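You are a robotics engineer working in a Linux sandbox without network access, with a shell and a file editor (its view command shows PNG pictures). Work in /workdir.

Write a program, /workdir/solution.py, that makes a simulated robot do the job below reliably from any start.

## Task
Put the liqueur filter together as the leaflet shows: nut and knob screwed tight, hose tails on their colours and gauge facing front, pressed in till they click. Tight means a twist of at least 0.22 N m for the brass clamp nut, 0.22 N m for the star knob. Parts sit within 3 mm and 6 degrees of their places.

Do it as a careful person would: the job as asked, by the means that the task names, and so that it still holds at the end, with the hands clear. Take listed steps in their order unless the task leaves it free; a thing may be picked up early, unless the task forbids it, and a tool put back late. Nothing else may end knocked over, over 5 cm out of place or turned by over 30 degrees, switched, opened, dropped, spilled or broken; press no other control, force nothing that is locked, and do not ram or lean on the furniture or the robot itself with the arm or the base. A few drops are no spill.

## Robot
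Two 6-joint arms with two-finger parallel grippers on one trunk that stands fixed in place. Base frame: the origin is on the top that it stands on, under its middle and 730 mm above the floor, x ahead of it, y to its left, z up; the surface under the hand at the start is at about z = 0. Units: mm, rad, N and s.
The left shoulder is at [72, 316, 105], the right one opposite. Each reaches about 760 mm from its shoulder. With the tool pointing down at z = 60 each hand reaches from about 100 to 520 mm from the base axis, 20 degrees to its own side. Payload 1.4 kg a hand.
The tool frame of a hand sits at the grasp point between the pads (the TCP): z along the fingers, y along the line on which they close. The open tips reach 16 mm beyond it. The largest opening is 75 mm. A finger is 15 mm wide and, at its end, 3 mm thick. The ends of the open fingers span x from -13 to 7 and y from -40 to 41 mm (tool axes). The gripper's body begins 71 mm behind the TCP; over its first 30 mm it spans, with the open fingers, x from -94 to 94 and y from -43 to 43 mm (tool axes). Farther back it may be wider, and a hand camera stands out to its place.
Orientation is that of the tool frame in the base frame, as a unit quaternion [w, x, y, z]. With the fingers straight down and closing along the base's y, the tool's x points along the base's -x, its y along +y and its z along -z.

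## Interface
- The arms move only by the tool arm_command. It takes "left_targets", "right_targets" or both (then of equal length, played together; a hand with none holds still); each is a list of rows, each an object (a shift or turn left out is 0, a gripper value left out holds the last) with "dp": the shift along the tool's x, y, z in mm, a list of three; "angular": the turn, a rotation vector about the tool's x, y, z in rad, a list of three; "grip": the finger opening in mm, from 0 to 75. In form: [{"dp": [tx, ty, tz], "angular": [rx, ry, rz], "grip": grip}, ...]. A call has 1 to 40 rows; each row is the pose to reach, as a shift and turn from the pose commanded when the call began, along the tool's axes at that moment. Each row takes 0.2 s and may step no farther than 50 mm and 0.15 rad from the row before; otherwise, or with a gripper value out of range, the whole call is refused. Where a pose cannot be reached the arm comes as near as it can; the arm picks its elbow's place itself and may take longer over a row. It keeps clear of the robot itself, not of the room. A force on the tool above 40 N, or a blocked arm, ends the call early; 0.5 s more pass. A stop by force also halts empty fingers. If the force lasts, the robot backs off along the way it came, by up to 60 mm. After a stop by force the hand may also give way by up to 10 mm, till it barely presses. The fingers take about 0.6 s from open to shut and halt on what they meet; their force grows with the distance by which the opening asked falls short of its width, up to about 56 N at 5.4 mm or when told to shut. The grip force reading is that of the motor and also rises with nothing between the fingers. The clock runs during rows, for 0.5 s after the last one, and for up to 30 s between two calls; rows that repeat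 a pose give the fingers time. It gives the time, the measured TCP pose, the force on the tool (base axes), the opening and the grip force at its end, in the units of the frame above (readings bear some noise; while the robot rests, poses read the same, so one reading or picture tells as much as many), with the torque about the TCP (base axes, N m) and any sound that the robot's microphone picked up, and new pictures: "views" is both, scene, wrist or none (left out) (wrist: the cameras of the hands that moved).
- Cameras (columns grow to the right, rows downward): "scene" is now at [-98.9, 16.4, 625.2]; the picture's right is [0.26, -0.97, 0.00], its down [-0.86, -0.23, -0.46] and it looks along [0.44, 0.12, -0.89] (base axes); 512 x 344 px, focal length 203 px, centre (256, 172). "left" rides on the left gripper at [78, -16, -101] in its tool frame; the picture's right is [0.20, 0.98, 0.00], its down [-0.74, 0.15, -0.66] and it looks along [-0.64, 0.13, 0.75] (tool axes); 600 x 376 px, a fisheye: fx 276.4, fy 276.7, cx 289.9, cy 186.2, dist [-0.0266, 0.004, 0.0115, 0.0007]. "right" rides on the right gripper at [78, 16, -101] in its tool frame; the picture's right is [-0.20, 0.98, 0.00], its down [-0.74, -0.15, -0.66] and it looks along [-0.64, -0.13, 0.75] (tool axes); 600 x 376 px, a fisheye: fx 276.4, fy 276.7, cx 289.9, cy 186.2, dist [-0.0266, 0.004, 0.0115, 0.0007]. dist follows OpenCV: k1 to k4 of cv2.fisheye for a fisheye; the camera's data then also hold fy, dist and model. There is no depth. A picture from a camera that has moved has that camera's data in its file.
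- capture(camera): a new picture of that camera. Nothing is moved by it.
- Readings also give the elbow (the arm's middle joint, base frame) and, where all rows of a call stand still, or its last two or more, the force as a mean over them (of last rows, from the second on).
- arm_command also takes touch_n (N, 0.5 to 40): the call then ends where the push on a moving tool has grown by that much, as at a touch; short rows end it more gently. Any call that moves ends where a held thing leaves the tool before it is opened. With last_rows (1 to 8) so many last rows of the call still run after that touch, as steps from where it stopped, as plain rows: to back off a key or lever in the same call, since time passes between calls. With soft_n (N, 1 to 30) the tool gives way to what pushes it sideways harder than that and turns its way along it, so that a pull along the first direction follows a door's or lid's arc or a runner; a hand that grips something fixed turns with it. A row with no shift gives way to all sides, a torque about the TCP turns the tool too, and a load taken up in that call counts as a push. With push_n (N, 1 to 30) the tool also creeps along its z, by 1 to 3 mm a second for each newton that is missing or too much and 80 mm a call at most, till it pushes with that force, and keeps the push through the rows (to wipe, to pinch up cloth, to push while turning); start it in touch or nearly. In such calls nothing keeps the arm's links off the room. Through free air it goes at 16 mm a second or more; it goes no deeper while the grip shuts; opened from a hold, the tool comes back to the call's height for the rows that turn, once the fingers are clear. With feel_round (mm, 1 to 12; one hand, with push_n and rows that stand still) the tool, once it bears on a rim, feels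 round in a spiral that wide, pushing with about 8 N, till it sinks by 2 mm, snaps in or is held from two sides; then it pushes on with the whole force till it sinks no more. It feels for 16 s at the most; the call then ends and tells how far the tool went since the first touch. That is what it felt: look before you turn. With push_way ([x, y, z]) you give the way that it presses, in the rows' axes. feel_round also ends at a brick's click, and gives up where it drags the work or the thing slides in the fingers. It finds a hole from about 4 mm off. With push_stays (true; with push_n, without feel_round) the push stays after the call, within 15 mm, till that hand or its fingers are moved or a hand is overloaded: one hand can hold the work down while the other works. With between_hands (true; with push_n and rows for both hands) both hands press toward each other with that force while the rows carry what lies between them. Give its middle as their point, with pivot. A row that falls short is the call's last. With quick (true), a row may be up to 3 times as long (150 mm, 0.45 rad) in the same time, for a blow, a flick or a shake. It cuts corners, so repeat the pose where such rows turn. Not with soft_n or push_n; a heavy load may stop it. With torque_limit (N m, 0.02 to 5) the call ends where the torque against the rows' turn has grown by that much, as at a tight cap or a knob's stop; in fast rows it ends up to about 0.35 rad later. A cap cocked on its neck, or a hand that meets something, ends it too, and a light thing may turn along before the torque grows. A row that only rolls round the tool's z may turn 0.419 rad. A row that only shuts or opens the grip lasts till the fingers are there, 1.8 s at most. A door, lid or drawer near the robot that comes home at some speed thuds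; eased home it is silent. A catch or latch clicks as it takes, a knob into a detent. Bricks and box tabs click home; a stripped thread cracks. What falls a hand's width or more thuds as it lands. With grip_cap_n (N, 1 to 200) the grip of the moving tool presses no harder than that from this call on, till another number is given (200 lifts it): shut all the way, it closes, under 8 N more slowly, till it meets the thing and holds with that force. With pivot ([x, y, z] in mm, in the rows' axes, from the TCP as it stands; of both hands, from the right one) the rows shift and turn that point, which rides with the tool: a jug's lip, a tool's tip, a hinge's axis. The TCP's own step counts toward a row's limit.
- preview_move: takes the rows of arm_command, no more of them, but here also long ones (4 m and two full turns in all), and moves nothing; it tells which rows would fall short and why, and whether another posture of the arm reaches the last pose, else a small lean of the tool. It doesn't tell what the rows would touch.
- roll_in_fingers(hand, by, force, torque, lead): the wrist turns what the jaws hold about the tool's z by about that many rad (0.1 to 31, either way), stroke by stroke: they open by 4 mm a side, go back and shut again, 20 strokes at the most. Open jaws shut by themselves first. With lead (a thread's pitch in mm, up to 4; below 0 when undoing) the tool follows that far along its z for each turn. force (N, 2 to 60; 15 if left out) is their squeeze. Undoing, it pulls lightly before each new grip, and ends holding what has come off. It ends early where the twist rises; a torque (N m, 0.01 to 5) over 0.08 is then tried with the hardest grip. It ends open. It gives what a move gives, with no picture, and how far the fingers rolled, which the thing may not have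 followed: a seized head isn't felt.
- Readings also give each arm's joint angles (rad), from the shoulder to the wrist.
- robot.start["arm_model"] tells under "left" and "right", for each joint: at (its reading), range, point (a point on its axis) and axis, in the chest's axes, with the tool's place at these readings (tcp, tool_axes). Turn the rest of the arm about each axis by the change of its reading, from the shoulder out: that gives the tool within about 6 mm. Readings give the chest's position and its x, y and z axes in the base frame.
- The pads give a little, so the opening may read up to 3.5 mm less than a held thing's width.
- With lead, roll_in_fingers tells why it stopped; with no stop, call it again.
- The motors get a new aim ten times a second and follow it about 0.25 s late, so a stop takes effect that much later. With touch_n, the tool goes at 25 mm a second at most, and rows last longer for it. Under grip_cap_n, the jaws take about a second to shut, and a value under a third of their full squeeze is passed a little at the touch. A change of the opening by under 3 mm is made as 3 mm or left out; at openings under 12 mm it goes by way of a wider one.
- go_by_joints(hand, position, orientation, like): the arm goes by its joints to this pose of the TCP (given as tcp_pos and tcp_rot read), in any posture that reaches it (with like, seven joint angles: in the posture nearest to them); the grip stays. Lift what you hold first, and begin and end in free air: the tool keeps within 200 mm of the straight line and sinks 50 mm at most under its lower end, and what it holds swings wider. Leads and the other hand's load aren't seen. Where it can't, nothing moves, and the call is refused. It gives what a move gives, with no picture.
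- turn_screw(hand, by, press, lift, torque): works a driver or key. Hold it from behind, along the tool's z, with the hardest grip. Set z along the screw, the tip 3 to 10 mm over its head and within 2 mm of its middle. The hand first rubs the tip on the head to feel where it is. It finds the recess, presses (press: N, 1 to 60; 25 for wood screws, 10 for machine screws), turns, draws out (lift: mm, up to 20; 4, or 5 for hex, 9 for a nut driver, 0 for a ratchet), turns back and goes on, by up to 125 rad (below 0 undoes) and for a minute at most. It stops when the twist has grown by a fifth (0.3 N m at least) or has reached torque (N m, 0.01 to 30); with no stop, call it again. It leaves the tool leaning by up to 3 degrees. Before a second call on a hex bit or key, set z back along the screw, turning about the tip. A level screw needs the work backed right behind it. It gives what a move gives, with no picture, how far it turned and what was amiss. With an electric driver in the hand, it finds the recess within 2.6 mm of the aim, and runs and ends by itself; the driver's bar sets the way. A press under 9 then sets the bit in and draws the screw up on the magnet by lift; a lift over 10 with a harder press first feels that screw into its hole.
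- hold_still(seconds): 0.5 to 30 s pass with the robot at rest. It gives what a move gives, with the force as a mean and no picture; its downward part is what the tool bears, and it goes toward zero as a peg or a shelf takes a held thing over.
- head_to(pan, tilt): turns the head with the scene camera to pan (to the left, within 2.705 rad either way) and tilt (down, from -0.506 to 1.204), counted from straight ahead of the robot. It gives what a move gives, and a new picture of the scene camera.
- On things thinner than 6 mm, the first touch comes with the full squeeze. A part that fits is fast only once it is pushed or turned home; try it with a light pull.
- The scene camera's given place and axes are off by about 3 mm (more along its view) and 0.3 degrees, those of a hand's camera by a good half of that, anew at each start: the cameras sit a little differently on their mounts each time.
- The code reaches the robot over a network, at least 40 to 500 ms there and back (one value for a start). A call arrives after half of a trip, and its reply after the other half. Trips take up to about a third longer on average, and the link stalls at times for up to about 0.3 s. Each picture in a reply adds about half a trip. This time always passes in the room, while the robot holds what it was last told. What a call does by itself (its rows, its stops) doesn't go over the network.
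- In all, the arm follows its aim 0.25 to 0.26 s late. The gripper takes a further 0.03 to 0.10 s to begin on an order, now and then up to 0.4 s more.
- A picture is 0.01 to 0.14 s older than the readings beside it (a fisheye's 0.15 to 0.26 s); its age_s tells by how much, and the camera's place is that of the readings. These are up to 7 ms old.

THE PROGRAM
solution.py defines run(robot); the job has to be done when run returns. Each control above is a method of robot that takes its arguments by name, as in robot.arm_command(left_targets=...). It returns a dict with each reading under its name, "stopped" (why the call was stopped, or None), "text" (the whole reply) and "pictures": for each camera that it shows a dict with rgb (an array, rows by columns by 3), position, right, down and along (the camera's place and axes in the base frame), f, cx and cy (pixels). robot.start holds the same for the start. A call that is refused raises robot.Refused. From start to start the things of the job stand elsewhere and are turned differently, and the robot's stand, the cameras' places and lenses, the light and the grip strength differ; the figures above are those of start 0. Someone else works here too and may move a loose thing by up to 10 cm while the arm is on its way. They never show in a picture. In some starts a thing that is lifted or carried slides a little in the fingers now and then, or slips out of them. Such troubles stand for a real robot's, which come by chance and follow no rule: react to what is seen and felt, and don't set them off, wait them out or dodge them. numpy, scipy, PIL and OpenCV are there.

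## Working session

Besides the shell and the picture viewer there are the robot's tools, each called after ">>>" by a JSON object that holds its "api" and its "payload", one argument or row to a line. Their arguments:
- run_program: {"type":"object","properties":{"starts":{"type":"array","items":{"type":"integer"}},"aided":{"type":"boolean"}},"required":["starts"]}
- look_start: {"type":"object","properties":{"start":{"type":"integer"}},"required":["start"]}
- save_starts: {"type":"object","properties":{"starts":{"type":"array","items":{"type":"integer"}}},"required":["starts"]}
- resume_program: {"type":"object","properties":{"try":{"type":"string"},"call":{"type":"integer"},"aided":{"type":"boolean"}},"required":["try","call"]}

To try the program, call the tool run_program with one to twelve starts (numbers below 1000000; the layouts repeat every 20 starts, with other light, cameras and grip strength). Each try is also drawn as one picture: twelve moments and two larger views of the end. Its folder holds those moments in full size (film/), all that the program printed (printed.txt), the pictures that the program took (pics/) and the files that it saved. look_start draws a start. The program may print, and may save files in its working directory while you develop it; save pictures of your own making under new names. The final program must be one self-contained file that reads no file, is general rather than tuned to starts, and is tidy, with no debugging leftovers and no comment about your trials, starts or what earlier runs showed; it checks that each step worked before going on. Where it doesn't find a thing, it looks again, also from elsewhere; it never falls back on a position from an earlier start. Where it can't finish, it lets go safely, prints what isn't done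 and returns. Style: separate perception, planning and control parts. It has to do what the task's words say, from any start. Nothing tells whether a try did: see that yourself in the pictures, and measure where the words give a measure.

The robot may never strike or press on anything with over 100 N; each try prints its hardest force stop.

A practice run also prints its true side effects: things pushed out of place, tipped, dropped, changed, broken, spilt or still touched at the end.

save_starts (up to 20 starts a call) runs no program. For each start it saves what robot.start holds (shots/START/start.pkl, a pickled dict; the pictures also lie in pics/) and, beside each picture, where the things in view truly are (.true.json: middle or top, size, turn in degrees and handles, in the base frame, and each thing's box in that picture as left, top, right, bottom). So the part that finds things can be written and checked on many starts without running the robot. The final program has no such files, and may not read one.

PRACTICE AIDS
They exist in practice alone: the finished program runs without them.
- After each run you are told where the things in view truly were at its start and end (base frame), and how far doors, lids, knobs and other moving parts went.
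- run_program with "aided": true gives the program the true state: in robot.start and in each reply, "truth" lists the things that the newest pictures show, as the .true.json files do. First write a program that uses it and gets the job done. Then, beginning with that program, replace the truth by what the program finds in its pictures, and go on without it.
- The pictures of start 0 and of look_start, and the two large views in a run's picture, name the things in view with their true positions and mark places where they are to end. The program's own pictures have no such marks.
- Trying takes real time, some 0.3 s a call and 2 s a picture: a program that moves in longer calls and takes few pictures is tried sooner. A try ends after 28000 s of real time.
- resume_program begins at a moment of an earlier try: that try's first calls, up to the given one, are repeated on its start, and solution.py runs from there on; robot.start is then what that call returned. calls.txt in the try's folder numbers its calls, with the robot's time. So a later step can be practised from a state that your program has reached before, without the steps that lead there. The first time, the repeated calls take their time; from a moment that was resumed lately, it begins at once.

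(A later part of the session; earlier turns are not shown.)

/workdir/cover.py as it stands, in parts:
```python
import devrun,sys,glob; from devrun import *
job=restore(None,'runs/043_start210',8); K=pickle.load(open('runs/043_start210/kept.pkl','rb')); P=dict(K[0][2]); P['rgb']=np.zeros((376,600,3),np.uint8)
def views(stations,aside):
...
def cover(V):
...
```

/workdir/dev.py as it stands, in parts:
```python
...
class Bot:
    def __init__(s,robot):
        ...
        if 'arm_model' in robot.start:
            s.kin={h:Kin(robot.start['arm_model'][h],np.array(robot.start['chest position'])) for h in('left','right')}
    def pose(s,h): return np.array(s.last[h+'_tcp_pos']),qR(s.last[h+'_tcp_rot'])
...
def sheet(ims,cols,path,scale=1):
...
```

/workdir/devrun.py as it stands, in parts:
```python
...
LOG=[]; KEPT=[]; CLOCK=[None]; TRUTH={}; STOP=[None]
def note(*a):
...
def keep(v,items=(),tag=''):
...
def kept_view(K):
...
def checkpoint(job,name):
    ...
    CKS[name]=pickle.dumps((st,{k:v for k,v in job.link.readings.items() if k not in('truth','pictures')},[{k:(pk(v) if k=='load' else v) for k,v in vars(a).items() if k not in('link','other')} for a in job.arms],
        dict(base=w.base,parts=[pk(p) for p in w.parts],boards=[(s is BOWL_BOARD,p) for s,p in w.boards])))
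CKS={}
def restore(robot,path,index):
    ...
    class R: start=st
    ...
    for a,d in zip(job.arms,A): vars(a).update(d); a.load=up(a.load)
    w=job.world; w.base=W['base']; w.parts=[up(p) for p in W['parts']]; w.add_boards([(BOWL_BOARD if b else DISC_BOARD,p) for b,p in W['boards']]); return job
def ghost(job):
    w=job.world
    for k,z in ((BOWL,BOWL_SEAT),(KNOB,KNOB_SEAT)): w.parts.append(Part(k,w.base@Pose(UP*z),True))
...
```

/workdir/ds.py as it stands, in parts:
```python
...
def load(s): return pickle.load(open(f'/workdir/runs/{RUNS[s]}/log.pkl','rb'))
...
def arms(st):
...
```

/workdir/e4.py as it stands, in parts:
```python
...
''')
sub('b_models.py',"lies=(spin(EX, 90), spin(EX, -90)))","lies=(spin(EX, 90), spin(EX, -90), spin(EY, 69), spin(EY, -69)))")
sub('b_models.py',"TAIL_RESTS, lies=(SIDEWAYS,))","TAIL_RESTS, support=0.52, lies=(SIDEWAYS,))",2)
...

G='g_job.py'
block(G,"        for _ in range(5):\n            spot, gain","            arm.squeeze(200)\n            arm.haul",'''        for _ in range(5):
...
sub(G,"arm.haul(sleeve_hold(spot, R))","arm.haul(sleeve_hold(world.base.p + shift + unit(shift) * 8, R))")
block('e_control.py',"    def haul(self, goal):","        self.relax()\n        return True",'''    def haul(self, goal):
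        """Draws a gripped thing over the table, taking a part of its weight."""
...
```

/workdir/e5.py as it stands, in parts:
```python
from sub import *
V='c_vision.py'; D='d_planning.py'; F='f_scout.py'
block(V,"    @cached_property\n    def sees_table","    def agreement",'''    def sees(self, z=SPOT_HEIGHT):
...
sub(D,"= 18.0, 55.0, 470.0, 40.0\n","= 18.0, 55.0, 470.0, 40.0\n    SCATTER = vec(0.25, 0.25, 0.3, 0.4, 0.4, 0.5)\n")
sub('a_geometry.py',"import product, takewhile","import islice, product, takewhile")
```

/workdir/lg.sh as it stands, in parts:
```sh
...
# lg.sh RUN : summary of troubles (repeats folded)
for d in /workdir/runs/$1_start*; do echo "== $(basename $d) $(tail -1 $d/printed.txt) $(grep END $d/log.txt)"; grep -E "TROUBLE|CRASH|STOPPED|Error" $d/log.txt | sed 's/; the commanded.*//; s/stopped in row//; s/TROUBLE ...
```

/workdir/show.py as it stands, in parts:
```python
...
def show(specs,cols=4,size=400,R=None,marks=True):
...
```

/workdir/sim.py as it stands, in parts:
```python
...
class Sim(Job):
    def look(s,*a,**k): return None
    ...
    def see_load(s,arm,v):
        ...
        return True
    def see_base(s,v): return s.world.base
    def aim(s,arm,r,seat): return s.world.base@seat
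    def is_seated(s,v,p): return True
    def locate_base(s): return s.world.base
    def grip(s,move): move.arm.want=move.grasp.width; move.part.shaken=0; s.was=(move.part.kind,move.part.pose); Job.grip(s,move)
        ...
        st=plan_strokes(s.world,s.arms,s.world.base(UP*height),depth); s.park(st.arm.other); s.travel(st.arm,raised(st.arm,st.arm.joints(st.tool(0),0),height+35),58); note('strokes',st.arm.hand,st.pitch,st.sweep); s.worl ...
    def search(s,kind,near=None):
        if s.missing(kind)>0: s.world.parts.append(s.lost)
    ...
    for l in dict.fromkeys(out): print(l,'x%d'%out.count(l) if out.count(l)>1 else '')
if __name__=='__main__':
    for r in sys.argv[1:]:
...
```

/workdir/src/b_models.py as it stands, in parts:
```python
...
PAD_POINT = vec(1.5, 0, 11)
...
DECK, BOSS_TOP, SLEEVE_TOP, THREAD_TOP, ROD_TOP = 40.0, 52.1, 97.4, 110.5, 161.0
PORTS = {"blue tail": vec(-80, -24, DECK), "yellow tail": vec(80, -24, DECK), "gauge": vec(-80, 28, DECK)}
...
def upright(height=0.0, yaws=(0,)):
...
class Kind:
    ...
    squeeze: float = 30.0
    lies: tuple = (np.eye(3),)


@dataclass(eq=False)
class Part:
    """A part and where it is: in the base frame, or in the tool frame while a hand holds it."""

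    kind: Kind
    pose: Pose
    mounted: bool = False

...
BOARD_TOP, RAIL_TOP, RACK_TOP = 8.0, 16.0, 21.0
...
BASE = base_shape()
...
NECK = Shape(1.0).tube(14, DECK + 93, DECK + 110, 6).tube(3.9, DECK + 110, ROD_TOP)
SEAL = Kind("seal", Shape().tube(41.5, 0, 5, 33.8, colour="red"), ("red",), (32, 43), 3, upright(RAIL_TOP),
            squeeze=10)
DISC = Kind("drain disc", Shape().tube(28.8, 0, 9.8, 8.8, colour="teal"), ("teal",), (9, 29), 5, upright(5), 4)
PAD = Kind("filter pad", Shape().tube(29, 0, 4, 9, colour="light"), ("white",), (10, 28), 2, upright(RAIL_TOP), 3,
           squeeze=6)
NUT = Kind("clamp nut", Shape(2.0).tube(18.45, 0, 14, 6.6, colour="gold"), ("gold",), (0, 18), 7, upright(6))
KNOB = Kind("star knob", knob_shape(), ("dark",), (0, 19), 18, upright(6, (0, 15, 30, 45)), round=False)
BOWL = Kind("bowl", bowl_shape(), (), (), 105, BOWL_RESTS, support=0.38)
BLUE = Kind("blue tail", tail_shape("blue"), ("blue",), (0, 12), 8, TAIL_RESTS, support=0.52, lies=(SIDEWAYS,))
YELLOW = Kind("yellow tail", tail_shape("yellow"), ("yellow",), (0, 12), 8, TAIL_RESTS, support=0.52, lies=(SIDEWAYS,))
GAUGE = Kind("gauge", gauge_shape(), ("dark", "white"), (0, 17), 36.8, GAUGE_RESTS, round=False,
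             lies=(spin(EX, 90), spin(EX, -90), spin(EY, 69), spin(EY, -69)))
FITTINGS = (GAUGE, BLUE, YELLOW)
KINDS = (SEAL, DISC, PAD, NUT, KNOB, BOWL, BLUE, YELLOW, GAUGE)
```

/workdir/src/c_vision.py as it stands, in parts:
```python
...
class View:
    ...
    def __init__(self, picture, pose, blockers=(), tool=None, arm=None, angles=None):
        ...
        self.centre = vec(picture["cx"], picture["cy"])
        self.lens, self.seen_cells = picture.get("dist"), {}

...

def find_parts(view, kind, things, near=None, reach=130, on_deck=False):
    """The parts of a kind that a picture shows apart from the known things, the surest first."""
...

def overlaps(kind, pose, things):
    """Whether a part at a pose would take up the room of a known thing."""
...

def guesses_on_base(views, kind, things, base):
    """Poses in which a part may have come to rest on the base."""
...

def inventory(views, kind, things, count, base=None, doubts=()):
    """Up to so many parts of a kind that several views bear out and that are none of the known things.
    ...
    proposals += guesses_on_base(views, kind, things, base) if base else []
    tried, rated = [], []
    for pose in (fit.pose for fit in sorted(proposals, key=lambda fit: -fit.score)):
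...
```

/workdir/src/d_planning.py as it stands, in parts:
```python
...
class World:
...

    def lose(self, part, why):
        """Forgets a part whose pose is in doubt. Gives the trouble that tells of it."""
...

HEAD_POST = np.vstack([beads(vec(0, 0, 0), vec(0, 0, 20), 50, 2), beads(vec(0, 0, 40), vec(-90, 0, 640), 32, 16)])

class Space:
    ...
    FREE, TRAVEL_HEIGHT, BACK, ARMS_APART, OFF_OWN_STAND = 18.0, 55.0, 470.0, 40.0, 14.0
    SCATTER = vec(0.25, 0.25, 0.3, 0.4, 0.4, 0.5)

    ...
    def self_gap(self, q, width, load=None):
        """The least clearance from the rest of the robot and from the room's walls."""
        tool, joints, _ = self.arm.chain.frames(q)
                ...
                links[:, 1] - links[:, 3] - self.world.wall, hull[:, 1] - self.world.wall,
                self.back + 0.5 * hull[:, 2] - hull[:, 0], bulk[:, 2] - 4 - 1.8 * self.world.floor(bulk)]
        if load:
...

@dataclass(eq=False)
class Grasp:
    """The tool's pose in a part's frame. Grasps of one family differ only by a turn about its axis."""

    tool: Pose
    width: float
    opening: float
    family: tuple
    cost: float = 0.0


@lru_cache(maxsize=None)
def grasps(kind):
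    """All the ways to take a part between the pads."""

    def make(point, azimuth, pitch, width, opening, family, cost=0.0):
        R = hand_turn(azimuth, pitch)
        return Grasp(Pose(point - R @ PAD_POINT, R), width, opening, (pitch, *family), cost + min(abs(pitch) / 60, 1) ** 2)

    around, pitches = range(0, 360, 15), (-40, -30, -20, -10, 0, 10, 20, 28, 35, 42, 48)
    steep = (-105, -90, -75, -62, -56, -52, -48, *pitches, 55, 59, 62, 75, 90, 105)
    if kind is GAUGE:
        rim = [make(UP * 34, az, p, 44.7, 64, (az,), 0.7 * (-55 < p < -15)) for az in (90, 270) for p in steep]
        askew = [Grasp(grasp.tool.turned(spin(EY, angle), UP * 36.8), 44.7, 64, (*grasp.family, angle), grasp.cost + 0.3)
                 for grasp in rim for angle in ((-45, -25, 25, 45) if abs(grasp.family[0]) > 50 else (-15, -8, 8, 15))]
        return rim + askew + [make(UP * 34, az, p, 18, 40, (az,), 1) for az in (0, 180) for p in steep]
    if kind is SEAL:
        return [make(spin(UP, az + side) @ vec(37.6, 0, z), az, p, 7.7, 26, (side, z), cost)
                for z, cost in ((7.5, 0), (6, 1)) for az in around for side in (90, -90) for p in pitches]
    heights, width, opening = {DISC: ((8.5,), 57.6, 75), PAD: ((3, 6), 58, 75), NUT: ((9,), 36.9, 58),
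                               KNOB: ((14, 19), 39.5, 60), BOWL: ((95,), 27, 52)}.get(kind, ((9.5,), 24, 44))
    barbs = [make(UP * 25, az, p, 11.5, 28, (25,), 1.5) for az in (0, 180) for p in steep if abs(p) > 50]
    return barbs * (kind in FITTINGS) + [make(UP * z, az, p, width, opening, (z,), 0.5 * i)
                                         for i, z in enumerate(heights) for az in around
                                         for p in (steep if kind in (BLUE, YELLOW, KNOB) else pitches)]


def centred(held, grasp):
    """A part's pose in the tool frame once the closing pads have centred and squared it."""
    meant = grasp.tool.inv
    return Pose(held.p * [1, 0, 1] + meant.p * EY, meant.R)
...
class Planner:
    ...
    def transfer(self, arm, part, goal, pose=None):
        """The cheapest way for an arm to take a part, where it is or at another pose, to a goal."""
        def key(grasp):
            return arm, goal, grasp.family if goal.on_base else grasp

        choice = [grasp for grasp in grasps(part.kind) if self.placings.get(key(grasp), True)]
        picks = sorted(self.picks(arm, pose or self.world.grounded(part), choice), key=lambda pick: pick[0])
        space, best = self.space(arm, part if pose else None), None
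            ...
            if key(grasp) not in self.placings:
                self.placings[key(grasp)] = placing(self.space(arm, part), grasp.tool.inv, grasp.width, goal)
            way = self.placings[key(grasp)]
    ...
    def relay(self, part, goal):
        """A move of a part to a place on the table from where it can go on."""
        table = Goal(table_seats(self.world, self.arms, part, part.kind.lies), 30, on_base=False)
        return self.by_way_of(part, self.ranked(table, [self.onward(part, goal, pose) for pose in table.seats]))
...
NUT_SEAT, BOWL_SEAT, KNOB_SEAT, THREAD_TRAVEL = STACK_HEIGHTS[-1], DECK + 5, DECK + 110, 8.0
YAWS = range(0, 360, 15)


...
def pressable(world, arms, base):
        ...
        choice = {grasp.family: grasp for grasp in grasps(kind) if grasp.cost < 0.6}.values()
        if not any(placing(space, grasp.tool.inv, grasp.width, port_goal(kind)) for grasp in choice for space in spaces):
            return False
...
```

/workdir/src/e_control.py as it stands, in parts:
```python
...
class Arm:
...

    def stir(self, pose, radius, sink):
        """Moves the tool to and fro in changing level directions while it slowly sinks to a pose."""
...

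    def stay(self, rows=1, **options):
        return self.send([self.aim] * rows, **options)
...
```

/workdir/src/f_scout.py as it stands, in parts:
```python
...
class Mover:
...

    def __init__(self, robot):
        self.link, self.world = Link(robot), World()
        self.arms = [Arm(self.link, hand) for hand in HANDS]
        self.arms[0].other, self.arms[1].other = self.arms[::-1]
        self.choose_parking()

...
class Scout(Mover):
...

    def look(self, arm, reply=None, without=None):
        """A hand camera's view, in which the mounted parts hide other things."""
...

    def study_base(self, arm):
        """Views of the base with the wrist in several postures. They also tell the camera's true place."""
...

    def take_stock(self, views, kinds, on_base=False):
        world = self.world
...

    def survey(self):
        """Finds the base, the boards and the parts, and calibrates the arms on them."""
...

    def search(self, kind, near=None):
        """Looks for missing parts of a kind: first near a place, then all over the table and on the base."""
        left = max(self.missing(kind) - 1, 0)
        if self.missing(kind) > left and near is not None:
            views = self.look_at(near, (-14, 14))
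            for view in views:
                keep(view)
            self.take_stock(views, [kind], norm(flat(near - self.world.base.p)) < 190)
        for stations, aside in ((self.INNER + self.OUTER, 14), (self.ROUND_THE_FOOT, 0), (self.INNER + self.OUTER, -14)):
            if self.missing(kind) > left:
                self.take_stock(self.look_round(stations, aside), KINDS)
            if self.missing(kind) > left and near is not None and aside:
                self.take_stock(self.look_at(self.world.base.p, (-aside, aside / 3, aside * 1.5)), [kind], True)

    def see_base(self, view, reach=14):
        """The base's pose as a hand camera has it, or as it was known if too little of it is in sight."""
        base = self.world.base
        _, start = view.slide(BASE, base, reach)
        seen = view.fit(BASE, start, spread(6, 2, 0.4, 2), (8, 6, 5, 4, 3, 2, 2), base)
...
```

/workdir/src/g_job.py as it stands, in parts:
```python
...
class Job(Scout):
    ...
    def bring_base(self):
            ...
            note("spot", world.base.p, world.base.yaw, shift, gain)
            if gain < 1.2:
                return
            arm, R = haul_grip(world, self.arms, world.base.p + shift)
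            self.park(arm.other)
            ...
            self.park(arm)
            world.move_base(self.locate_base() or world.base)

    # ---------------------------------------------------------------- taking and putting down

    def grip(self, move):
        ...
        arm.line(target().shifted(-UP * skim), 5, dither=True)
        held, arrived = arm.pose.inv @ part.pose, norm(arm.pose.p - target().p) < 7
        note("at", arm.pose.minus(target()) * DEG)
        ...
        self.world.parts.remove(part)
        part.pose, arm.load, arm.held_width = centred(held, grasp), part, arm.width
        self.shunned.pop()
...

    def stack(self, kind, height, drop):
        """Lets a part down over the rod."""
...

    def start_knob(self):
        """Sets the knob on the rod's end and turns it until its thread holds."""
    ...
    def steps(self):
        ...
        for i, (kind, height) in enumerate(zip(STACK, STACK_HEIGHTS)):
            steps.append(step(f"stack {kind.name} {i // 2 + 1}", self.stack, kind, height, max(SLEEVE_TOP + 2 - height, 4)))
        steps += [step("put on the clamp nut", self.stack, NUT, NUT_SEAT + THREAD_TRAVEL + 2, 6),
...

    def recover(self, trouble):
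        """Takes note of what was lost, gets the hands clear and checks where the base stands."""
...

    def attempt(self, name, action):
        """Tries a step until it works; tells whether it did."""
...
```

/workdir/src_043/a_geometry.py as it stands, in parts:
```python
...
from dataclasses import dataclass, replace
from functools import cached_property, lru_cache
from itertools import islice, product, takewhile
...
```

```bash
cd /workdir && cp -r src src_044 && python3 - <<'E'
from sub import *
sub('d_planning.py','''    SCATTER = vec(''','''    REAR = {"left": -190.0, "right": -70.0}
    SCATTER = vec(''')
sub('d_planning.py','''        """The least clearance from the rest of the robot and from the room's walls."""''','''        """The least clearance from the rest of the robot, from the room's walls and from its door."""''')
sub('d_planning.py','''                self.back + 0.5 * hull[:, 2] - hull[:, 0], bulk''','''                hull[:, 0] - self.REAR[self.arm.hand], self.back + 0.5 * hull[:, 2] - hull[:, 0],
                bulk''')
sub('d_planning.py','''YAWS = range(0, 360, 15)
''','''LEDGES = {DISC: SLEEVE_TOP, PAD: SLEEVE_TOP, BOWL: ROD_TOP - 85}
YAWS = range(0, 360, 15)
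''')
block('e_control.py','    def stir(','    def stay(','''    def stir(self, pose, radius, sink, **options):
        """Moves the tool level through a pose's middle, in ever new directions, while it slowly sinks to it."""
        ends = [spin(UP, 49 * (i // 2)) @ EX * radius * (-1) ** ((i + 1) // 2) + UP * sink * (1 - i / 35) for i in range(36)]
        path = [self.chain.solve(pose.shifted(end)) for end in ends + [0 * UP]]
        return self.follow([q for q in path if q is not None], 0.8 * radius, rest=1, **options)

''')
block('g_job.py','    def stack(self','    def start_knob','''    def stack(self, kind, height, drop=0):
        """Lets a part down over the rod. Discs and pads are let go as soon as they are on the sleeve."""
        world, goal = self.world, rod_goal(max(height, SLEEVE_TOP - 7) if kind in STACK else height, drop)
        if kind in self.last_seen and self.find_on_rod(kind, height):
            return
        hanging = [part for part in world.loose(kind) if world.on_rod(part.pose)]
        arm = self.unhook(hanging[0], goal) if hanging else self.thread_on(*self.fetch(kind, goal), goal.entry)
        part = arm.load
        if not self.is_seated(self.let_go(arm, world.base @ Pose(UP * height), True), part):
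            raise world.lose(part, "the rod does not show")

    def thread_on(self, arm, way, entry):
        """Takes the load down along the rod. The seal and the bowl are wide enough to be lined up on the way."""
        kind = arm.load.kind
        reply, heights = self.hover(arm, self.world.base @ way.seat, entry), {SEAL: (42,), BOWL: (74, 42)}.get(kind, ())
        if heights:
            seat = self.aim(arm, reply, way.seat)
            arm.settle(seat.shifted(UP * entry) @ arm.load.pose.inv, 3)
            for height in heights:
                reply = arm.carry(seat.shifted(UP * height), 8, dither=True, views="wrist")
                seat = self.line_up(arm, way.seat, height, reply, tolerance=1.2 if height == heights[-1] else 2.5)
        else:
            seat = self.line_up(arm, way.seat, entry, reply, tolerance=1.0 if kind is NUT else 1.6)
            below = seat.shifted(UP * (entry - 22))
            if not self.has_sunk(arm, arm.carry(below, 5, dither=True, views="wrist"), below):
                raise Trouble(f"the {kind.name} caught on the rod's end")
        if kind in LEDGES:
            self.pass_ledge(arm, seat)
        if kind not in STACK:
            arm.line(seat.shifted(UP * way.release) @ arm.load.pose.inv, 5, dither=True)
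        return arm

    def has_sunk(self, arm, reply, place):
        """Whether the camera shows that the load's bore has got down to a place on all sides."""
        part = arm.load
        if reply["short"] or not self.see_load(arm, self.look(arm, reply)):
            raise Trouble(f"the {part.kind.name} has slid in the hand")
        pose = arm.pose @ part.pose
        note("down", place.p[2], pose.p[2] - place.p[2], pose.tilt, arm.reading("ft_force"))
        return pose.p[2] + 9 * norm(pose.axis[:2]) - place.p[2] < 4.5

    def pass_ledge(self, arm, seat):
        """Stirs the load down past the height at which its bore may catch.

        A part that has caught is lifted and levelled. The next try aims toward the side that was
        held up or, if it has stayed level, a little nearer to the camera or farther from it.
        """
        part, shift = arm.load, np.zeros(3)
        high, low = (Pose(flat(seat.p) + UP * (LEDGES[part.kind] + z), seat.R) for z in (4, -7))
        for aside in (3, -3, 0):
            arm.carry(high.shifted(shift), 5, dither=True)
            reply = arm.stir(low.shifted(shift) @ part.pose.inv, 6 if part.kind is BOWL else 4, 10, views="wrist")
            if self.has_sunk(arm, reply, low):
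                return
            lean, sight = flat((arm.pose @ part.pose).axis), unit(flat(arm.pose.axis + arm.pose.R[:, 0]))
            shift = -1.5 * unit(lean) if norm(lean) > 0.08 else aside * sight
        raise Trouble(f"the {part.kind.name} caught on the rod")

    def unhook(self, part, goal):
        """Grips a part that hangs on the rod and takes it further down. Gives the arm."""
        move = Planner(self.world, self.arms, self.shunned, 0.6).direct(part, goal)
        if not move:
            raise Trouble(f"no hand can free the {part.kind.name} on the rod")
        level = swing(part.pose.axis, UP) @ part.pose.R
        self.grip(move)
        self.pass_ledge(move.arm, Pose(self.world.base.p, level))
        return move.arm

    def find_on_rod(self, kind, height):
        """Tells whether a missing part has come to rest at its place; takes note if it hangs higher on the rod."""
        world = self.world
        part = Part(kind, world.base @ Pose(UP * height), True)
        if norm(flat(self.last_seen[kind] - part.pose.p)) > 70:
            return False
        views = self.look_at(world.base.p, (-12, 12))
        if not views or not all([self.is_seated(view, part) for view in views]):
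            part = find_hanging(views, kind, world.base) if kind in STACK else None
            if not part:
                return False
        world.parts.append(part)
        del self.last_seen[kind]
        return part.mounted

''')
sub('g_job.py','self.stack, kind, height, max(SLEEVE_TOP + 2 - height, 4)))','self.stack, kind, height))')
block('g_job.py','    def recover(','    def attempt(','''    def free_hand(self, arm):
        """Gets a hand clear. A load is lifted off the rod, and laid down if the camera cannot tell how it is held."""
        if arm.push.any():
            arm.relax()
        if arm.load and not arm.holds():
            self.last_seen[arm.load.kind] = arm.pose.p
            arm.release(opened(arm.held_width))
        if arm.load and self.world.on_rod(arm.pose @ arm.load.pose):
            arm.line(arm.pose.shifted(UP * (ROD_TOP + 9 - (arm.pose @ arm.load.pose).p[2])), 10)
        self.park(arm)
        if arm.load and not self.see_load(arm, self.look(arm)):
            self.put_down(arm, *self.refuges(arm)[-2:])
            self.park(arm)

    def recover(self, trouble):
        """Takes note of what was lost, gets the hands clear and checks where the base stands."""
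        if isinstance(trouble, Lost):
            self.last_seen[trouble.kind] = trouble.place
        for arm in self.arms:
            self.free_hand(arm)
        base = self.world.base and self.locate_base()
        if base and (norm(base.p - self.world.base.p) > 10 or abs(wrap(base.yaw - self.world.base.yaw)) > 5):
            self.world.move_base(base)

''')
sub('d_planning.py','''    def lose(self''','''    def on_rod(self, pose):
        return norm(flat(pose.p - self.base.p)) < 15 and pose.p[2] < ROD_TOP + 5

    def lose(self''')
sub('c_vision.py','''def inventory(''','''def find_hanging(views, kind, base):
    """The disc or pad that has caught on one of the rod's shoulders, level or tipped; or None."""
    leans = [(0, 0)] + list(product((14, 28), range(0, 360, 45)))
    guesses = [base @ Pose(UP * (z - tilt / 6), spin(UP, yaw) @ spin(EY, tilt))
               for z in (SLEEVE_TOP, THREAD_TOP) for tilt, yaw in leans]
    for view in views:
        view.blockers.append((BASE, base))
    guesses.sort(key=lambda guess: -sum(view.slide(kind.shape, guess, 4, 1)[0] for view in views))
    fits = [refit(view, kind, guess, spread(2, 2, 7, 7), 4) for view in views for guess in guesses[:4]]
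    note("hanging", [(round(fit.score, 2), round(fit.support, 2), base.inv(fit.pose.p), round(fit.pose.tilt)) for fit in fits])
    best = max(fits, key=lambda fit: fit.score, default=None)
    return Part(kind, squared(kind, best.pose)) if best and best.score > 0.55 else None


def inventory(''')
E
cat > t_hang.py <<'E'
import devrun,sys,glob,re; from devrun import *
for d in sorted(glob.glob('runs/04[34]_start*')):
    L=open(d+'/log.txt').read().split('\n'); K=None
    for i,l in enumerate(L):
        if ' hanging ' in l:
            name=[x for x in L[:i] if 'STEP' in x][-1]; kind=PAD if 'pad' in name else DISC if 'disc' in name else None
            if not kind: continue
            K=K or pickle.load(open(d+'/kept.pkl','rb')); ids=[int(x.split('#')[1].split()[0]) for x in L[i-4:i] if ' base ' in x and '#' in x]
            if not ids: continue
            V=[kept_view(K[j+1]) for j in ids]; base=K[ids[-1]][5]['items'][0][1]; LOG.clear(); t=time.time()
            p=find_hanging(V,kind,Pose(flat(base.p),spin(UP,base.yaw))); print(d,name[5:30],ids,p and (p.pose.p,p.pose.tilt),'%.1f'%(time.time()-t)); print('   ',LOG[0][:330].replace('(','').replace(')',''))
E
python3 t_hang.py
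```

```text
runs/043_start210  STEP 4 stack filter pad  [53, 55] None 0.3
        0 hanging [0.0, 0.25, [  0.2,   0.4, 104.4], 28, 0.0, 0.22, [  2. ,   3.9, 104.3], 33, 0.0, 0.3, [  1.1,  -0.8, 108.4], 28, 0.0, 0.28, [  0.4,  -1.7, 110.5], 18, 0.0, 0.41, [  4.1,   6. , 105.5], 29, 0.0, 0.15, [  4.4,   1.8, 108.4], 28, 0.0, 0.22, [  1.4,  -2. , 109.4], 32, 0.0, 
runs/044_start211  STEP 6 stack filter pad  [70, 72] None 0.3
        0 hanging [0.0, 0.5, [-2.2, -3.9, 89.5], 28, 0.0, 0.45, [-0.6, -3.5, 91.8], 26, 0.0, 0.4, [-2.3, -3.8, 89.1], 34, 0.0, 0.49, [-1.9, -4. , 89.8], 28, 0.0, 0.5, [-3.8, -1.3, 94.5], 29, 0.0, 0.39, [-1.5, -0.1, 91.6], 37, 0.0, 0.5, [ 0.7,  2.1, 95. ], 29, 0.0, 0.43, [-3.8, -1.5, 94.8
runs/044_start218  STEP 4 stack filter pad  [61, 63] (array([350.2, -41.1,  93.8]), 33.30453488361801) 0.3
        0 hanging [0.81, 0.8, [ 1. , -0.3, 92.9], 33, 0.0, 0.58, [ 0.6,  0.3, 92.7], 27, 0.0, 0.41, [  4.5,   1. , 101.3], 31, 0.0, 0.42, [  4.6,   2.4, 105. ], 6, 0.82, 0.8, [-0.3,  0.9, 93.8], 33, 0.7, 0.62, [-0.3,  1.5, 93.6], 26, 0.0, 0.45, [  3.3,   0.2, 101.3], 25, 0.0, 0.47, [  4.
```

```bash
cd /workdir && python3 - <<'E'
from sub import *
sub('g_job.py','''            lean, sight = flat((arm.pose @ part.pose).axis), unit(flat(arm.pose.axis + arm.pose.R[:, 0]))
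            shift = -1.5 * unit(lean) if norm(lean) > 0.08 else aside * sight''','''            lean = flat((arm.pose @ part.pose).axis)
            shift = -1.5 * unit(lean) if norm(lean) > 0.08 else aside * cross(UP, arm.pose.R[:, 1])''')
import sys,glob,json,cv2,numpy as np; sys.path.insert(0,'src')
from dev import sheet
ims=[]
for r,a,b in (('044_start217',2,-1),('044_start211',2,-1)):
    F=sorted(glob.glob(f'runs/{r}/pics/*scene.png')); print([f.split('/')[-1][:3] for f in F])
    A,B=cv2.imread(F[a]),cv2.imread(F[b]); 
    for f in (F[a],F[b]): J=json.load(open(f[:-4]+'.json')); print(J['position'],J['along'])
    l=lambda x: np.log(cv2.GaussianBlur(x.astype(np.float32),(0,0),0.8)+15)
    D=l(B)-l(A); print(np.median(D,axis=(0,1)), np.percentile(np.abs(D).max(-1),[50,90,97]))
    D=np.clip(np.abs(D-np.median(D,axis=(0,1)))*600,0,255).astype(np.uint8)
    ims+=[A[...,::-1].copy(),B[...,::-1].copy(),D]
sheet(ims,3,'v/a.png')
E
```

```text
['000', '004', '049', '114', '200', '320', '337', '354', '370', '386', '405', '410']
[-93.6, 0.0, 628.3] [0.4969, 0.0003, -0.8678]
[-93.6, 0.0, 628.3] [0.4969, 0.0003, -0.8678]
[0. 0. 0.] [0.01 0.07 0.28]
['000', '004', '058', '150', '181', '238', '259', '281', '303', '325', '351', '379', '385']
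[-93.7, -0.1, 628.2] [0.4957, -0.0007, -0.8685]
[-93.7, -0.1, 628.2] [0.4957, -0.0007, -0.8685]
[-0. -0. -0.] [0.01 0.05 0.27]
```

View /workdir/v/a.png

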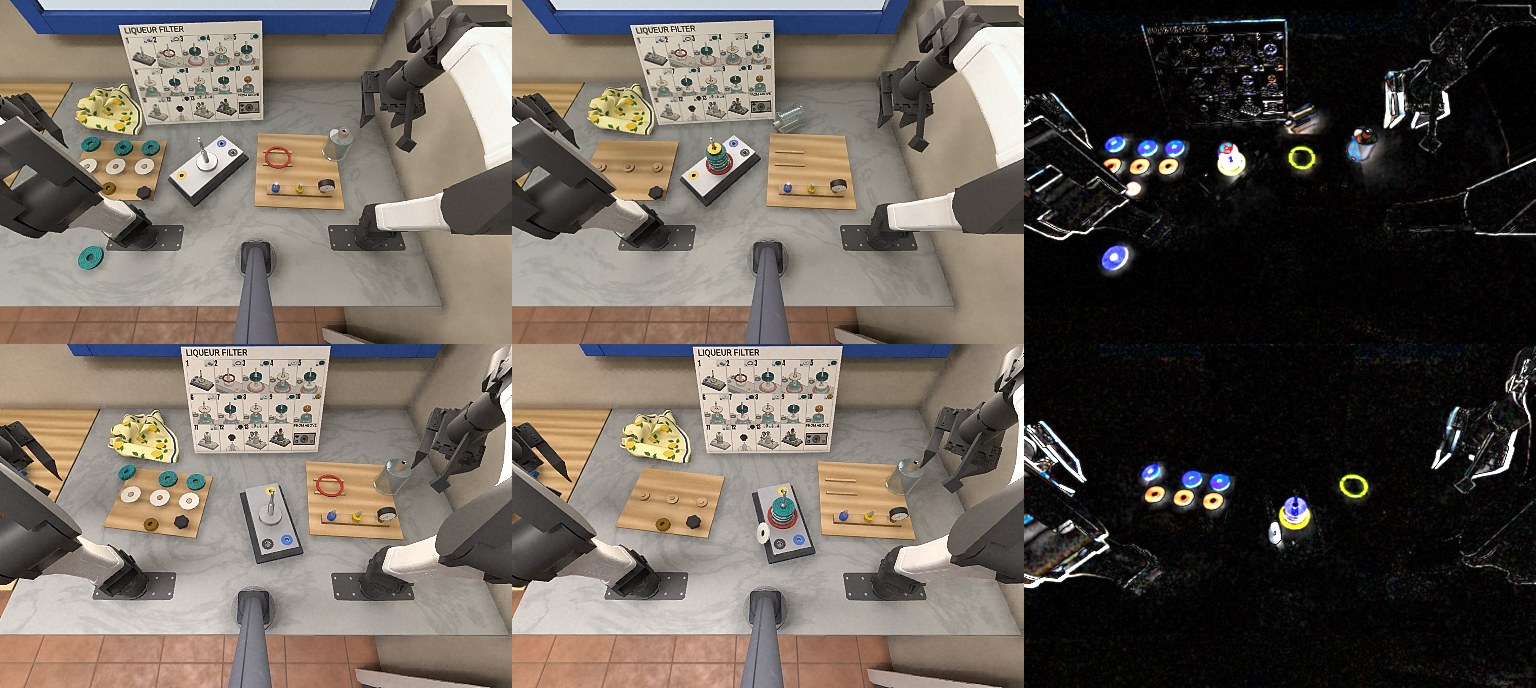

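```bash
cd /workdir && python3 - <<'E'
from sub import *
# ---- models
sub('b_models.py','''    lies: tuple = (np.eye(3),)

''','''    lies: tuple = (np.eye(3),)
    tilts: tuple = ()

    @cached_property
    def falls(self):
        """The poses on the bare table in which it may come to rest after a fall."""
        turns = [spin(UP, yaw) @ spin(EY, tilt) for tilt in self.tilts for yaw in range(0, 360 if tilt < 180 else 60, 15)]
        return [Pose(-UP * (self.shape.hull @ R[2]).min(), R) for R in turns + [rest.R for rest in self.rests]]

''')
sub('b_models.py','''upright(RAIL_TOP),
            squeeze=10)''','''upright(RAIL_TOP),
            squeeze=10, tilts=(20, 40, 60))''')
sub('b_models.py','''5, upright(5), 4)''','''5, upright(5), 4,
            tilts=(22, 45, 68, 90))''')
sub('b_models.py','''           squeeze=6)''','''           squeeze=6, tilts=(22, 45, 68))''')
sub('b_models.py','''7, upright(6))''','''7, upright(6),
           tilts=(45, 90))''')
sub('b_models.py','''round=False)
BOWL''','''round=False,
            tilts=(60, 90, 135, 180))
BOWL''')
sub('b_models.py','''support=0.38)''','''support=0.38, tilts=(93,))''')
# ---- vision
block('c_vision.py','def find_parts(','def overlaps(','''def along_ray(view, ray, rests, point):
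    """Resting poses, each shifted level so that a point of the part lies on a sight ray."""
    return [rest.shifted(view.at_height(ray, rest(point)[2]) - rest(point)) for rest in rests]


def best_fits(view, kind, guesses, reach=3):
    """The best of some guesses at a part's pose, each of which may be off by a reach in mm."""
    scale = view.focal[0] / norm(guesses[0].p - view.pose.p)
    sigma = spread(8, 4, 6 if len(guesses) < 5 else 12, 12)
    if kind.colours and reach < 8:
        matches = np.array([view.agreement(kind, guess) for guess in guesses])
        guesses = [guesses[i] for i in np.argsort(-matches)[:18] if matches[i] > 0.3]
    slid = sorted((view.slide(kind.shape, guess, int(2 + reach * scale), 1 + int(scale)) for guess in guesses),
                  key=lambda trial: -trial[0])
    spans = (5, 4, 3, 3, 2, 2) if scale > 1 else (3, 2, 2, 2)
    fits = [judge(view, kind, view.fit(kind.shape, pose, sigma, spans)) for _, pose in slid[:4 if reach < 8 else 10]]
    for fit in fits:
        fit.score *= plausibility(kind, fit.pose)
    return sorted((fit for fit in fits if fit.score), key=lambda fit: -fit.score)[:1 if kind.round else 2]


def find_parts(view, kind, things, near=None, reach=130, rests=None, floor=0.0):
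    """The parts of a kind that a picture shows apart from the known things, the surest first."""
    most, z = kind.count + 6, floor + (SPOT_HEIGHT if kind.colours else 110)
    rests = [rest.shifted(UP * floor) for rest in rests or kind.rests]
    if near is not None and kind.colours:
        near = view.at_height(unit(near - view.pose.p), z)
    rays = [ray for colour in kind.colours for ray in colour_spots(view, colour, kind.radii, z, near, reach, most)]
    found = []
    for ray in rays if kind.colours else neck_spots(view, near, reach):
        spot = view.at_height(ray, z)
        if spot[0] < TABLE_REACH and all(shape.distance(at.inv(spot[None]))[0] > 2 for shape, at in things):
            found += best_fits(view, kind, along_ray(view, ray, rests, UP * kind.middle))
    return sorted((fit for fit in found if not overlaps(kind, fit.pose, things)), key=lambda fit: -fit.score)


''')
block('c_vision.py','def guesses_on_base(','def find_hanging(','''def changes(before, after):
    """Sight rays to where two views from one place differ, apart from what their outlines cover."""
    lights = [np.log(cv2.GaussianBlur(view.rgb.astype(np.float32), (0, 0), 0.8) + 15) for view in (before, after)]
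    changed = (np.abs(lights[1] - lights[0]).max(-1) > 0.12).astype(np.float32)
    for points in before.outlines + after.outlines:
        outline = cv2.convexHull(after.project(points).round().astype(np.int32))
        cv2.fillConvexPoly(changed, outline, 0)
        cv2.polylines(changed, [outline], True, 0, 5)
    blobs = (cv2.GaussianBlur(changed, (0, 0), 2) > 0.4).astype(np.uint8)
    _, _, stats, middles = cv2.connectedComponentsWithStats(blobs)
    rays = [after.rays(middles[i]) for i in 1 + np.argsort(-stats[1:, 4]) if stats[i, 4] > 12]
    return [ray for ray in rays if after.at_height(ray, SPOT_HEIGHT)[0] < TABLE_REACH + 30]


def guesses_after_fall(views, kind, things, base, head, rays):
    """Poses in which a part may have come to rest, also on the base and along some sight rays of the head."""
    fits = []
    for view in views:
        if kind.colours:
            fits += find_parts(view, kind, things, rests=kind.falls)
            fits += find_parts(view, kind, things, base(UP * DECK), 110, kind.falls, DECK)
        for ray in rays:
            over_base = BASE.distance(base.inv(head.at_height(ray, DECK + 10)[None]))[0] < 20
            for floor in (0, DECK)[:1 + over_base]:
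                guesses = along_ray(head, ray, [fall.shifted(UP * floor) for fall in kind.falls], kind.shape.ball[0])
                if view.framed(view.project(guesses[0].p)):
                    fits += [fit for fit in best_fits(view, kind, guesses, 18) if not overlaps(kind, fit.pose, things)]
    if kind in FITTINGS:
        seats = [base @ Pose(port + UP * 4, spin(UP, yaw)) for port in PORTS.values()
                 for yaw in range(0, 1 if kind.round else 180, 20)]
        fits += [track(view, Part(kind, seat), seat) for view in views for seat in seats if not overlaps(kind, seat, things)]
    return [fit for fit in fits if fit.score]


''')
block('c_vision.py','def inventory(','    tried, rated','''def inventory(views, kind, things, count, guesses=(), doubts=()):
    """Up to so many parts of a kind that several views bear out and that are none of the known things.

    The guesses are tried besides the usual resting poses. Places in doubt count for less.
    """
    proposals = [*guesses, *(fit for view in views for fit in find_parts(view, kind, things))]
''')
sub('c_vision.py','''        self.lens, self.seen_cells = picture.get("dist"), {}''','''        self.lens, self.seen_cells, self.outlines = picture.get("dist"), {}, []''')
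# ---- planning
block('d_planning.py','@dataclass(eq=False)\nclass Grasp','@dataclass(eq=False)\nclass Goal','''@dataclass(eq=False)
class Grasp:
    """The tool's pose in a part's frame, and the part's pose in the tool frame once it is held.

    Grasps of one family differ only by a turn about the part's axis that leaves it looking the same.
    """

    tool: Pose
    held: Pose
    width: float
    opening: float
    family: tuple
    cost: float


@lru_cache(maxsize=None)
def grasps(kind):
    """All the ways to take a part between the pads."""

    def make(point, azimuth, pitch, width, opening, cost, askew=0):
        own = azimuth % (360 if kind is GAUGE else 60 if kind is KNOB else 15)
        R = hand_turn(own, pitch)
        tool = Pose(point - R @ PAD_POINT, R).turned(spin(EY, askew), UP * kind.middle)
        return Grasp(Pose(R=spin(UP, azimuth - own)) @ tool, tool.inv, width, opening, (pitch, own, askew, *point),
                     cost + min(abs(pitch) / 60, 1) ** 2)

    around, pitches = range(0, 360, 15), (-40, -30, -20, -10, 0, 10, 20, 28, 35, 42, 48)
    steep = (-105, -90, -75, -62, -56, -52, -48, *pitches, 55, 59, 62, 75, 90, 105)
    if kind is GAUGE:
        rim = [make(UP * 34, az, p, 44.7, 64, 0.7 * (-55 < p < -15) + 0.3 * bool(askew), askew) for az in (90, 270)
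               for p in steep for askew in ((0, -45, -25, 25, 45) if abs(p) > 50 else (0, -15, -8, 8, 15))]
        face = [make(UP * 34, az, p, 18, 40, 1) for az in (0, 180) for p in steep]
        return rim + face
    if kind is SEAL:
        return [make(vec(0, 37.6 * side, z), az, p, 7.7, 26, cost)
                for z, cost in ((7.5, 0), (6, 1)) for az in around for side in (1, -1) for p in pitches]
    heights, width, opening = {DISC: ((8.5,), 57.6, 75), PAD: ((3, 6), 58, 75), NUT: ((9,), 36.9, 58),
                               KNOB: ((14, 19), 39.5, 60), BOWL: ((95,), 27, 52)}.get(kind, ((9.5,), 24, 44))
    barbs = [make(UP * 25, az, p, 11.5, 28, 1.5) for az in (0, 180) for p in steep if abs(p) > 50 and kind in FITTINGS]
    overturned = (-140, -125, 125, 140) * (kind is KNOB)
    return barbs + [make(UP * z, az, p, width, opening, 0.5 * i + (abs(p) > 48 and kind not in (BLUE, YELLOW, KNOB)))
                    for i, z in enumerate(heights) for az in around for p in steep + overturned]


def centred(tool, pose, grasp):
    """The pose in the tool frame that a part takes once the closing pads have centred and squared it."""
    held = tool.inv @ pose @ grasp.tool @ grasp.held
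    return Pose(held.p * [1, 0, 1] + grasp.held.p * EY, grasp.held.R)


''')
block('d_planning.py','        def key(grasp):','        picks = sorted','''        def key(grasp):
            return arm, goal, grasp.family

        choice = [grasp for grasp in grasps(part.kind) if self.placings.get(key(grasp), True)]
''')
sub('d_planning.py','placing(self.space(arm, part), grasp.tool.inv,','placing(self.space(arm, part), grasp.held,')
sub('d_planning.py','placing(space, grasp.tool.inv, grasp.width','placing(space, grasp.held, grasp.width')
sub('d_planning.py','''        table = Goal(table_seats(self.world, self.arms, part, part.kind.lies), 30, on_base=False)''','''        lies = part.kind.lies + (SIDEWAYS,) * (part.pose.tilt > 45 and max(part.kind.tilts, default=0) >= 90)
        table = Goal(table_seats(self.world, self.arms, part, lies), 30, on_base=False)''')
sub('d_planning.py','''HEAD_POST =''','''def arm_outlines(arm):
    """Sets of points that cover an arm in a picture."""
    globe = unit(corners(*[(-1, 0, 1)] * 3))
    return [sphere[:3] + 1.1 * sphere[3] * globe for sphere in np.vstack(link_spheres(*arm.chain.frames(arm.q)[:2]))[3:]]


HEAD_POST =''')
# ---- job
sub('g_job.py','''        held, arrived = arm.pose.inv @ part.pose, norm''','''        held, arrived = centred(arm.pose, part.pose, grasp), norm''')
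sub('g_job.py','= centred(held, grasp), part','= held, part')
sub('g_job.py','''            if gain < 1.2:
                return
''','''            if gain < 1.2:
                break
''')
sub('g_job.py','''            world.move_base(self.locate_base() or world.base)
''','''            world.move_base(self.locate_base() or world.base)
        self.earlier = self.overview()
''')
# ---- scout
block('f_scout.py','    def locate_base(','    def study_base','''    def head_view(self, pan):
        picture = self.link.call("head_to", pan=pan, tilt=1.05)["pictures"]["scene"]
        return View(picture, camera_pose(picture))

    def overview(self):
        """The head's view of the table, with the outlines of the parked arms and the known parts."""
        for arm in self.arms:
            self.park(arm)
        view = self.head_view(0)
        view.outlines = [part.pose(part.kind.shape.hull) for part in self.world.parts]
        view.outlines += [outline for arm in self.arms for outline in arm_outlines(arm)]
        return view

    def locate_base(self):
        """The base's pose as the head's camera has it, or None."""
        for pan in (0, 0.3, -0.3, 0.6, -0.6):
            seen = find_base(self.head_view(pan), self.world.assembly(), self.world.base)
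            if seen:
                note("located", seen.support, seen.pose.p, seen.pose.yaw)
                return Pose(flat(seen.pose.p), spin(UP, seen.pose.yaw))
        return None

''')
sub('f_scout.py','''    def look(self, arm''','''    def __init__(self, robot):
        super().__init__(robot)
        self.earlier = None

    def look(self, arm''')
block('f_scout.py','    def take_stock(','    def survey(','''    def take_stock(self, views, kinds, rays=()):
        """Adds the missing parts that some views show. Once the work has begun, they may have fallen."""
        world = self.world
        for view in views:
            view.blockers.append((BASE, world.base))
        for kind in kinds:
            if self.missing(kind) > 0:
                things, doubts = world.things() + PLATES, [place for other, place in world.doubts if other is kind]
                guesses = guesses_after_fall(views, kind, things, world.base, self.earlier, rays) if self.earlier else ()
                found = inventory(views, kind, things, self.missing(kind), guesses, doubts)
                note("found", kind.name, [(part.middle, round(part.pose.tilt)) for part in found])
                world.parts += found

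''')
block('f_scout.py','    def search(','    def see_base(','''    def search(self, kind, near=None):
        """Looks for a missing part: where the table has changed, near a place, on the base and then all over."""
        left = self.missing(kind) - 1
        if left < 0:
            return
        rays = changes(self.earlier, self.overview())[:3] if self.earlier else []
        places = [self.earlier.at_height(ray, SPOT_HEIGHT) for ray in rays] + [near] * (near is not None)
        note("changes", places)
        looks = [partial(self.look_at, place, (-14, 14)) for place in places]
        looks += [partial(self.look_round, self.INNER + self.OUTER, 14), partial(self.look_at, self.world.base.p, (-14, 5, 21)),
                  partial(self.look_round, self.ROUND_THE_FOOT), partial(self.look_round, self.INNER + self.OUTER, -14)]
        for look in takewhile(lambda _: self.missing(kind) > left, looks):
            views = look()
            for view in views[:3]:
                keep(view)
            self.take_stock(views, [kind], rays)

''')
sub('a_geometry.py','cached_property, lru_cache','cached_property, lru_cache, partial')
s=open('devrun.py').read()
s=s.replace("boards=[(s is BOWL_BOARD,p) for s,p in w.boards])))","boards=[(s is BOWL_BOARD,p) for s,p in w.boards],earlier=job.earlier and (job.earlier.picture,job.earlier.outlines))))")
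s=s.replace("w.add_boards([(BOWL_BOARD if b else DISC_BOARD,p) for b,p in W['boards']]); return job","w.add_boards([(BOWL_BOARD if b else DISC_BOARD,p) for b,p in W['boards']])\n    if W.get('earlier'): P,o=W['earlier']; job.earlier=View(P,camera_pose(P)); job.earlier.outlines=o\n    return job")
open('devrun.py','w').write(s)
E
grep -n "find_parts" src/*.py | cut -c1-150; cat sim.py | head -40 | cut -c1-200
```

```text
src/c_vision.py:401:def find_parts(view, kind, things, near=None, reach=130, rests=None, floor=0.0):
src/c_vision.py:446:            fits += find_parts(view, kind, things, rests=kind.falls)
src/c_vision.py:447:            fits += find_parts(view, kind, things, base(UP * DECK), 110, kind.falls, DECK)
src/c_vision.py:480:    proposals = [*guesses, *(fit for view in views for fit in find_parts(view, kind, things))]
src/c_vision.py:567:        for fit in find_parts(view, kind, []):
src/f_scout.py:219:            for other in find_parts(view, kind, self.world.things(part) + PLATES, part.middle)[:1]:
"""Offline run of the planning logic from a checkpoint, with ideal sight and an ideal arm."""
import devrun,time,sys,zlib; from devrun import *
import d_planning
rng=np.random.default_rng(0); WORST=[]
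class Fake(Arm):
    want=16
    q=property(lambda s:s._q); width=property(lambda s:s._w)
    def follow(s,path,pace=0,rest=0,push=(0,0,0),dither=False,grip=None,**o):
        if grip is not None: s._w=grip
        s._q=np.array(path[-1]); s.link.readings['t']+=1
        if push[2]<-10: s.link.clicks+=1
        return {'short':False,'stopped':None}
    def stay(s,rows=1,grip=None,**o):
        if grip: s._w=grip
        return {'short':False,'stopped':None}
    def squeeze(s,f): s._w=s.held_width if s.load else s.want-1
    def gives_to_pull(s,f): return False
    def reading(s,n): return 0
    def haul(s,goal): s.line(goal)
class Sim(Job):
    def look(s,*a,**k): return None
    def see_part(s,v,part,r):
        if r==10: part.pose=part.pose.stepped(rng.normal(size=6)*[1.5,1.5,.7,0,0,.01])
    def see_load(s,arm,v):
        if not getattr(arm.load,'shaken',0): arm.load.pose=arm.load.pose.stepped(rng.normal(size=6)*[1,.4,1,.012,.015,.008]); arm.load.shaken=1
        return True
    def see_base(s,v): return s.world.base
    def aim(s,arm,r,seat): return s.world.base@seat
    def is_seated(s,v,p): return True
    def locate_base(s): return s.world.base
    def grip(s,move): move.arm.want=move.grasp.width; move.part.shaken=0; s.was=(move.part.kind,move.part.pose); Job.grip(s,move)
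    def let_go(s,arm,pose,m):
        if not m and norm(flat(pose.p-s.world.base.p))>110: pose=pose.shifted(-UP*pose(arm.load.kind.shape.hull)[:,2].min())
        return Job.let_go(s,arm,pose,m)
    def pull_tight(s,st): return True
    def tighten(s,kind,seat,height,depth):
        st=plan_strokes(s.world,s.arms,s.world.base(UP*height),depth); s.park(st.arm.other); s.travel(st.arm,raised(st.arm,st.arm.joints(st.tool(0),0),height+35),58); note('strokes',st.arm.hand,st.pit
    def search(s,kind,near=None):
        if s.missing(kind)>0: s.world.parts.append(s.lost)
def sim(path,ck,first=None,change=None,last=99):
```

```bash
cd /workdir && python3 - <<'E'
from sub import *
sub('d_planning.py','''    Grasps of one family differ only by a turn about the part's axis that leaves it looking the same.
''','''    Grasps of one family differ only by a turn about the part's axis that leaves it looking the same.
    A blind grasp keeps the base out of the camera's sight, so it only serves to set a fallen part upright.
''')
sub('d_planning.py','''    family: tuple
    cost: float
''','''    family: tuple
    cost: float
    blind: bool
''')
sub('d_planning.py','''        return Grasp(Pose(R=spin(UP, azimuth - own)) @ tool, tool.inv, width, opening, (pitch, own, askew, *point),
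                     cost + min(abs(pitch) / 60, 1) ** 2)''','''        blind = abs(pitch) > 48 and kind not in FITTINGS
        return Grasp(Pose(R=spin(UP, azimuth - own)) @ tool, tool.inv, width, opening, (pitch, own, askew, *point),
                     cost + blind + min(abs(pitch) / 60, 1) ** 2, blind)''')
sub('d_planning.py','''0.5 * i + (abs(p) > 48 and kind not in (BLUE, YELLOW, KNOB)))''','0.5 * i)')
sub('d_planning.py','''        choice = [grasp for grasp in grasps(part.kind) if self.placings.get(key(grasp), True)]''','''        choice = [grasp for grasp in grasps(part.kind)
                  if self.placings.get(key(grasp), True) and not (grasp.blind and goal.on_base)]''')
E
cat > t_fall.py <<'E'
import devrun,sys,glob,json; from devrun import *
def load(f):
    P=dict(json.load(open(f[:-4]+'.json'))); P['rgb']=cv2.imread(f)[...,::-1].copy(); return P
def hand_view(job,f):
    arm=job.arms['right' in f]; P=load(f); return arm.view_at(P,arm.true_joints(camera_pose(P)@arm.given_mount.inv)-arm.offset)
def head(job,f):
    P=load(f); v=View(P,camera_pose(P)); v.outlines=[p.pose(p.kind.shape.hull) for p in job.world.parts]
    for a in job.arms:
        q=a.parking; globe=unit(corners(*[(-1,0,1)]*3)); v.outlines+=[s[:3]+1.1*s[3]*globe for s in np.vstack(link_spheres(*a.chain.frames(q)[:2]))[3:]]
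    return v
if __name__=='__main__':
  for run,ck,kind,a,b,pics in (('044_start211',8,PAD,'058','385',['386_left','395_right','352_left']),('044_start217',12,BOWL,'049','410',['406_right','424_right','422_right'])):
    d='runs/'+run; j0=restore(None,d,2); job=restore(None,d,ck); w=job.world
    if kind is BOWL: w.parts=[p for p in w.parts if p.kind is not BOWL]
    job.earlier=head(j0,f'{d}/pics/{a}_scene.png'); rays=changes(job.earlier,head(job,f'{d}/pics/{b}_scene.png')); print([job.earlier.at_height(r,20) for r in rays])
    V=[hand_view(job,f'{d}/pics/{p}.png') for p in pics]
    for v in V: v.blockers+=[(p.kind.shape,p.pose) for p in w.parts if p.mounted]
    LOG.clear(); t=time.time(); job.take_stock(V,[kind],rays[:3]); print('\n'.join(LOG),'%.1f s'%(time.time()-t))
    for p in w.loose(kind):
        goal=rod_goal(BOWL_SEAT,4) if kind is BOWL else rod_goal(SLEEVE_TOP-7,0); t=time.time()
        m=Planner(w,job.arms,[]).next_move([p],goal); print(p.pose.p,p.pose.axis,m and (m.arm.hand,m.cost,m.grasp.family,m.goal is goal),'%.1f s'%(time.time()-t))
E
python3 t_fall.py
```

```text
[array([196.5,   9.4,  20. ]), array([ 69.3, 608.6,  20. ]), array([464.8, 674.3,  20. ])]
    0 rate filter pad [194.9   8.7  27.8] 57 0.84 3
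    0 rate filter pad [192.4   9.7  29.9] 38 0.55 3
    0 rate filter pad [217.1   8.5  32.7] 46 0.13 3
    0 rate filter pad [-23.8 204.1  16.3] 35 0.00 0
    0 rate filter pad [186.7 -11.3  48.3] 50 0.16 3
    0 found filter pad [(([194.8,   8.9,  28. ]), 57)] 7.4 s
[195.2   7.3  26.9] [-0.2  0.8  0.5] ('left', np.float64(1.5136936950266289), (-20, 0, 0, np.float64(0.0), np.float64(0.0), np.float64(3.0)), True) 0.6 s
[array([459.2, -76.7,  20. ]), array([227.7, 553.9,  20. ]), array([ 519.4, -389.3,   20. ]), array([504.4, 106.6,  20. ]), array([ 342.5, -326. ,   20. ])]
    0 rate bowl [442.9 -69.2  39. ] 95 0.50 3
    0 rate bowl [202.3  69.1  60.5] 7 0.00 3
    0 found bowl [(([444.3, -67.8,  40.5]), 96)] 3.2 s
[ 467.5 -114.6   45.6] [-0.4  0.9 -0.1] ('right', np.float64(10.871526159472808), (90, 0, 0, np.float64(0.0), np.float64(0.0), np.float64(95.0)), False) 6.6 s
```

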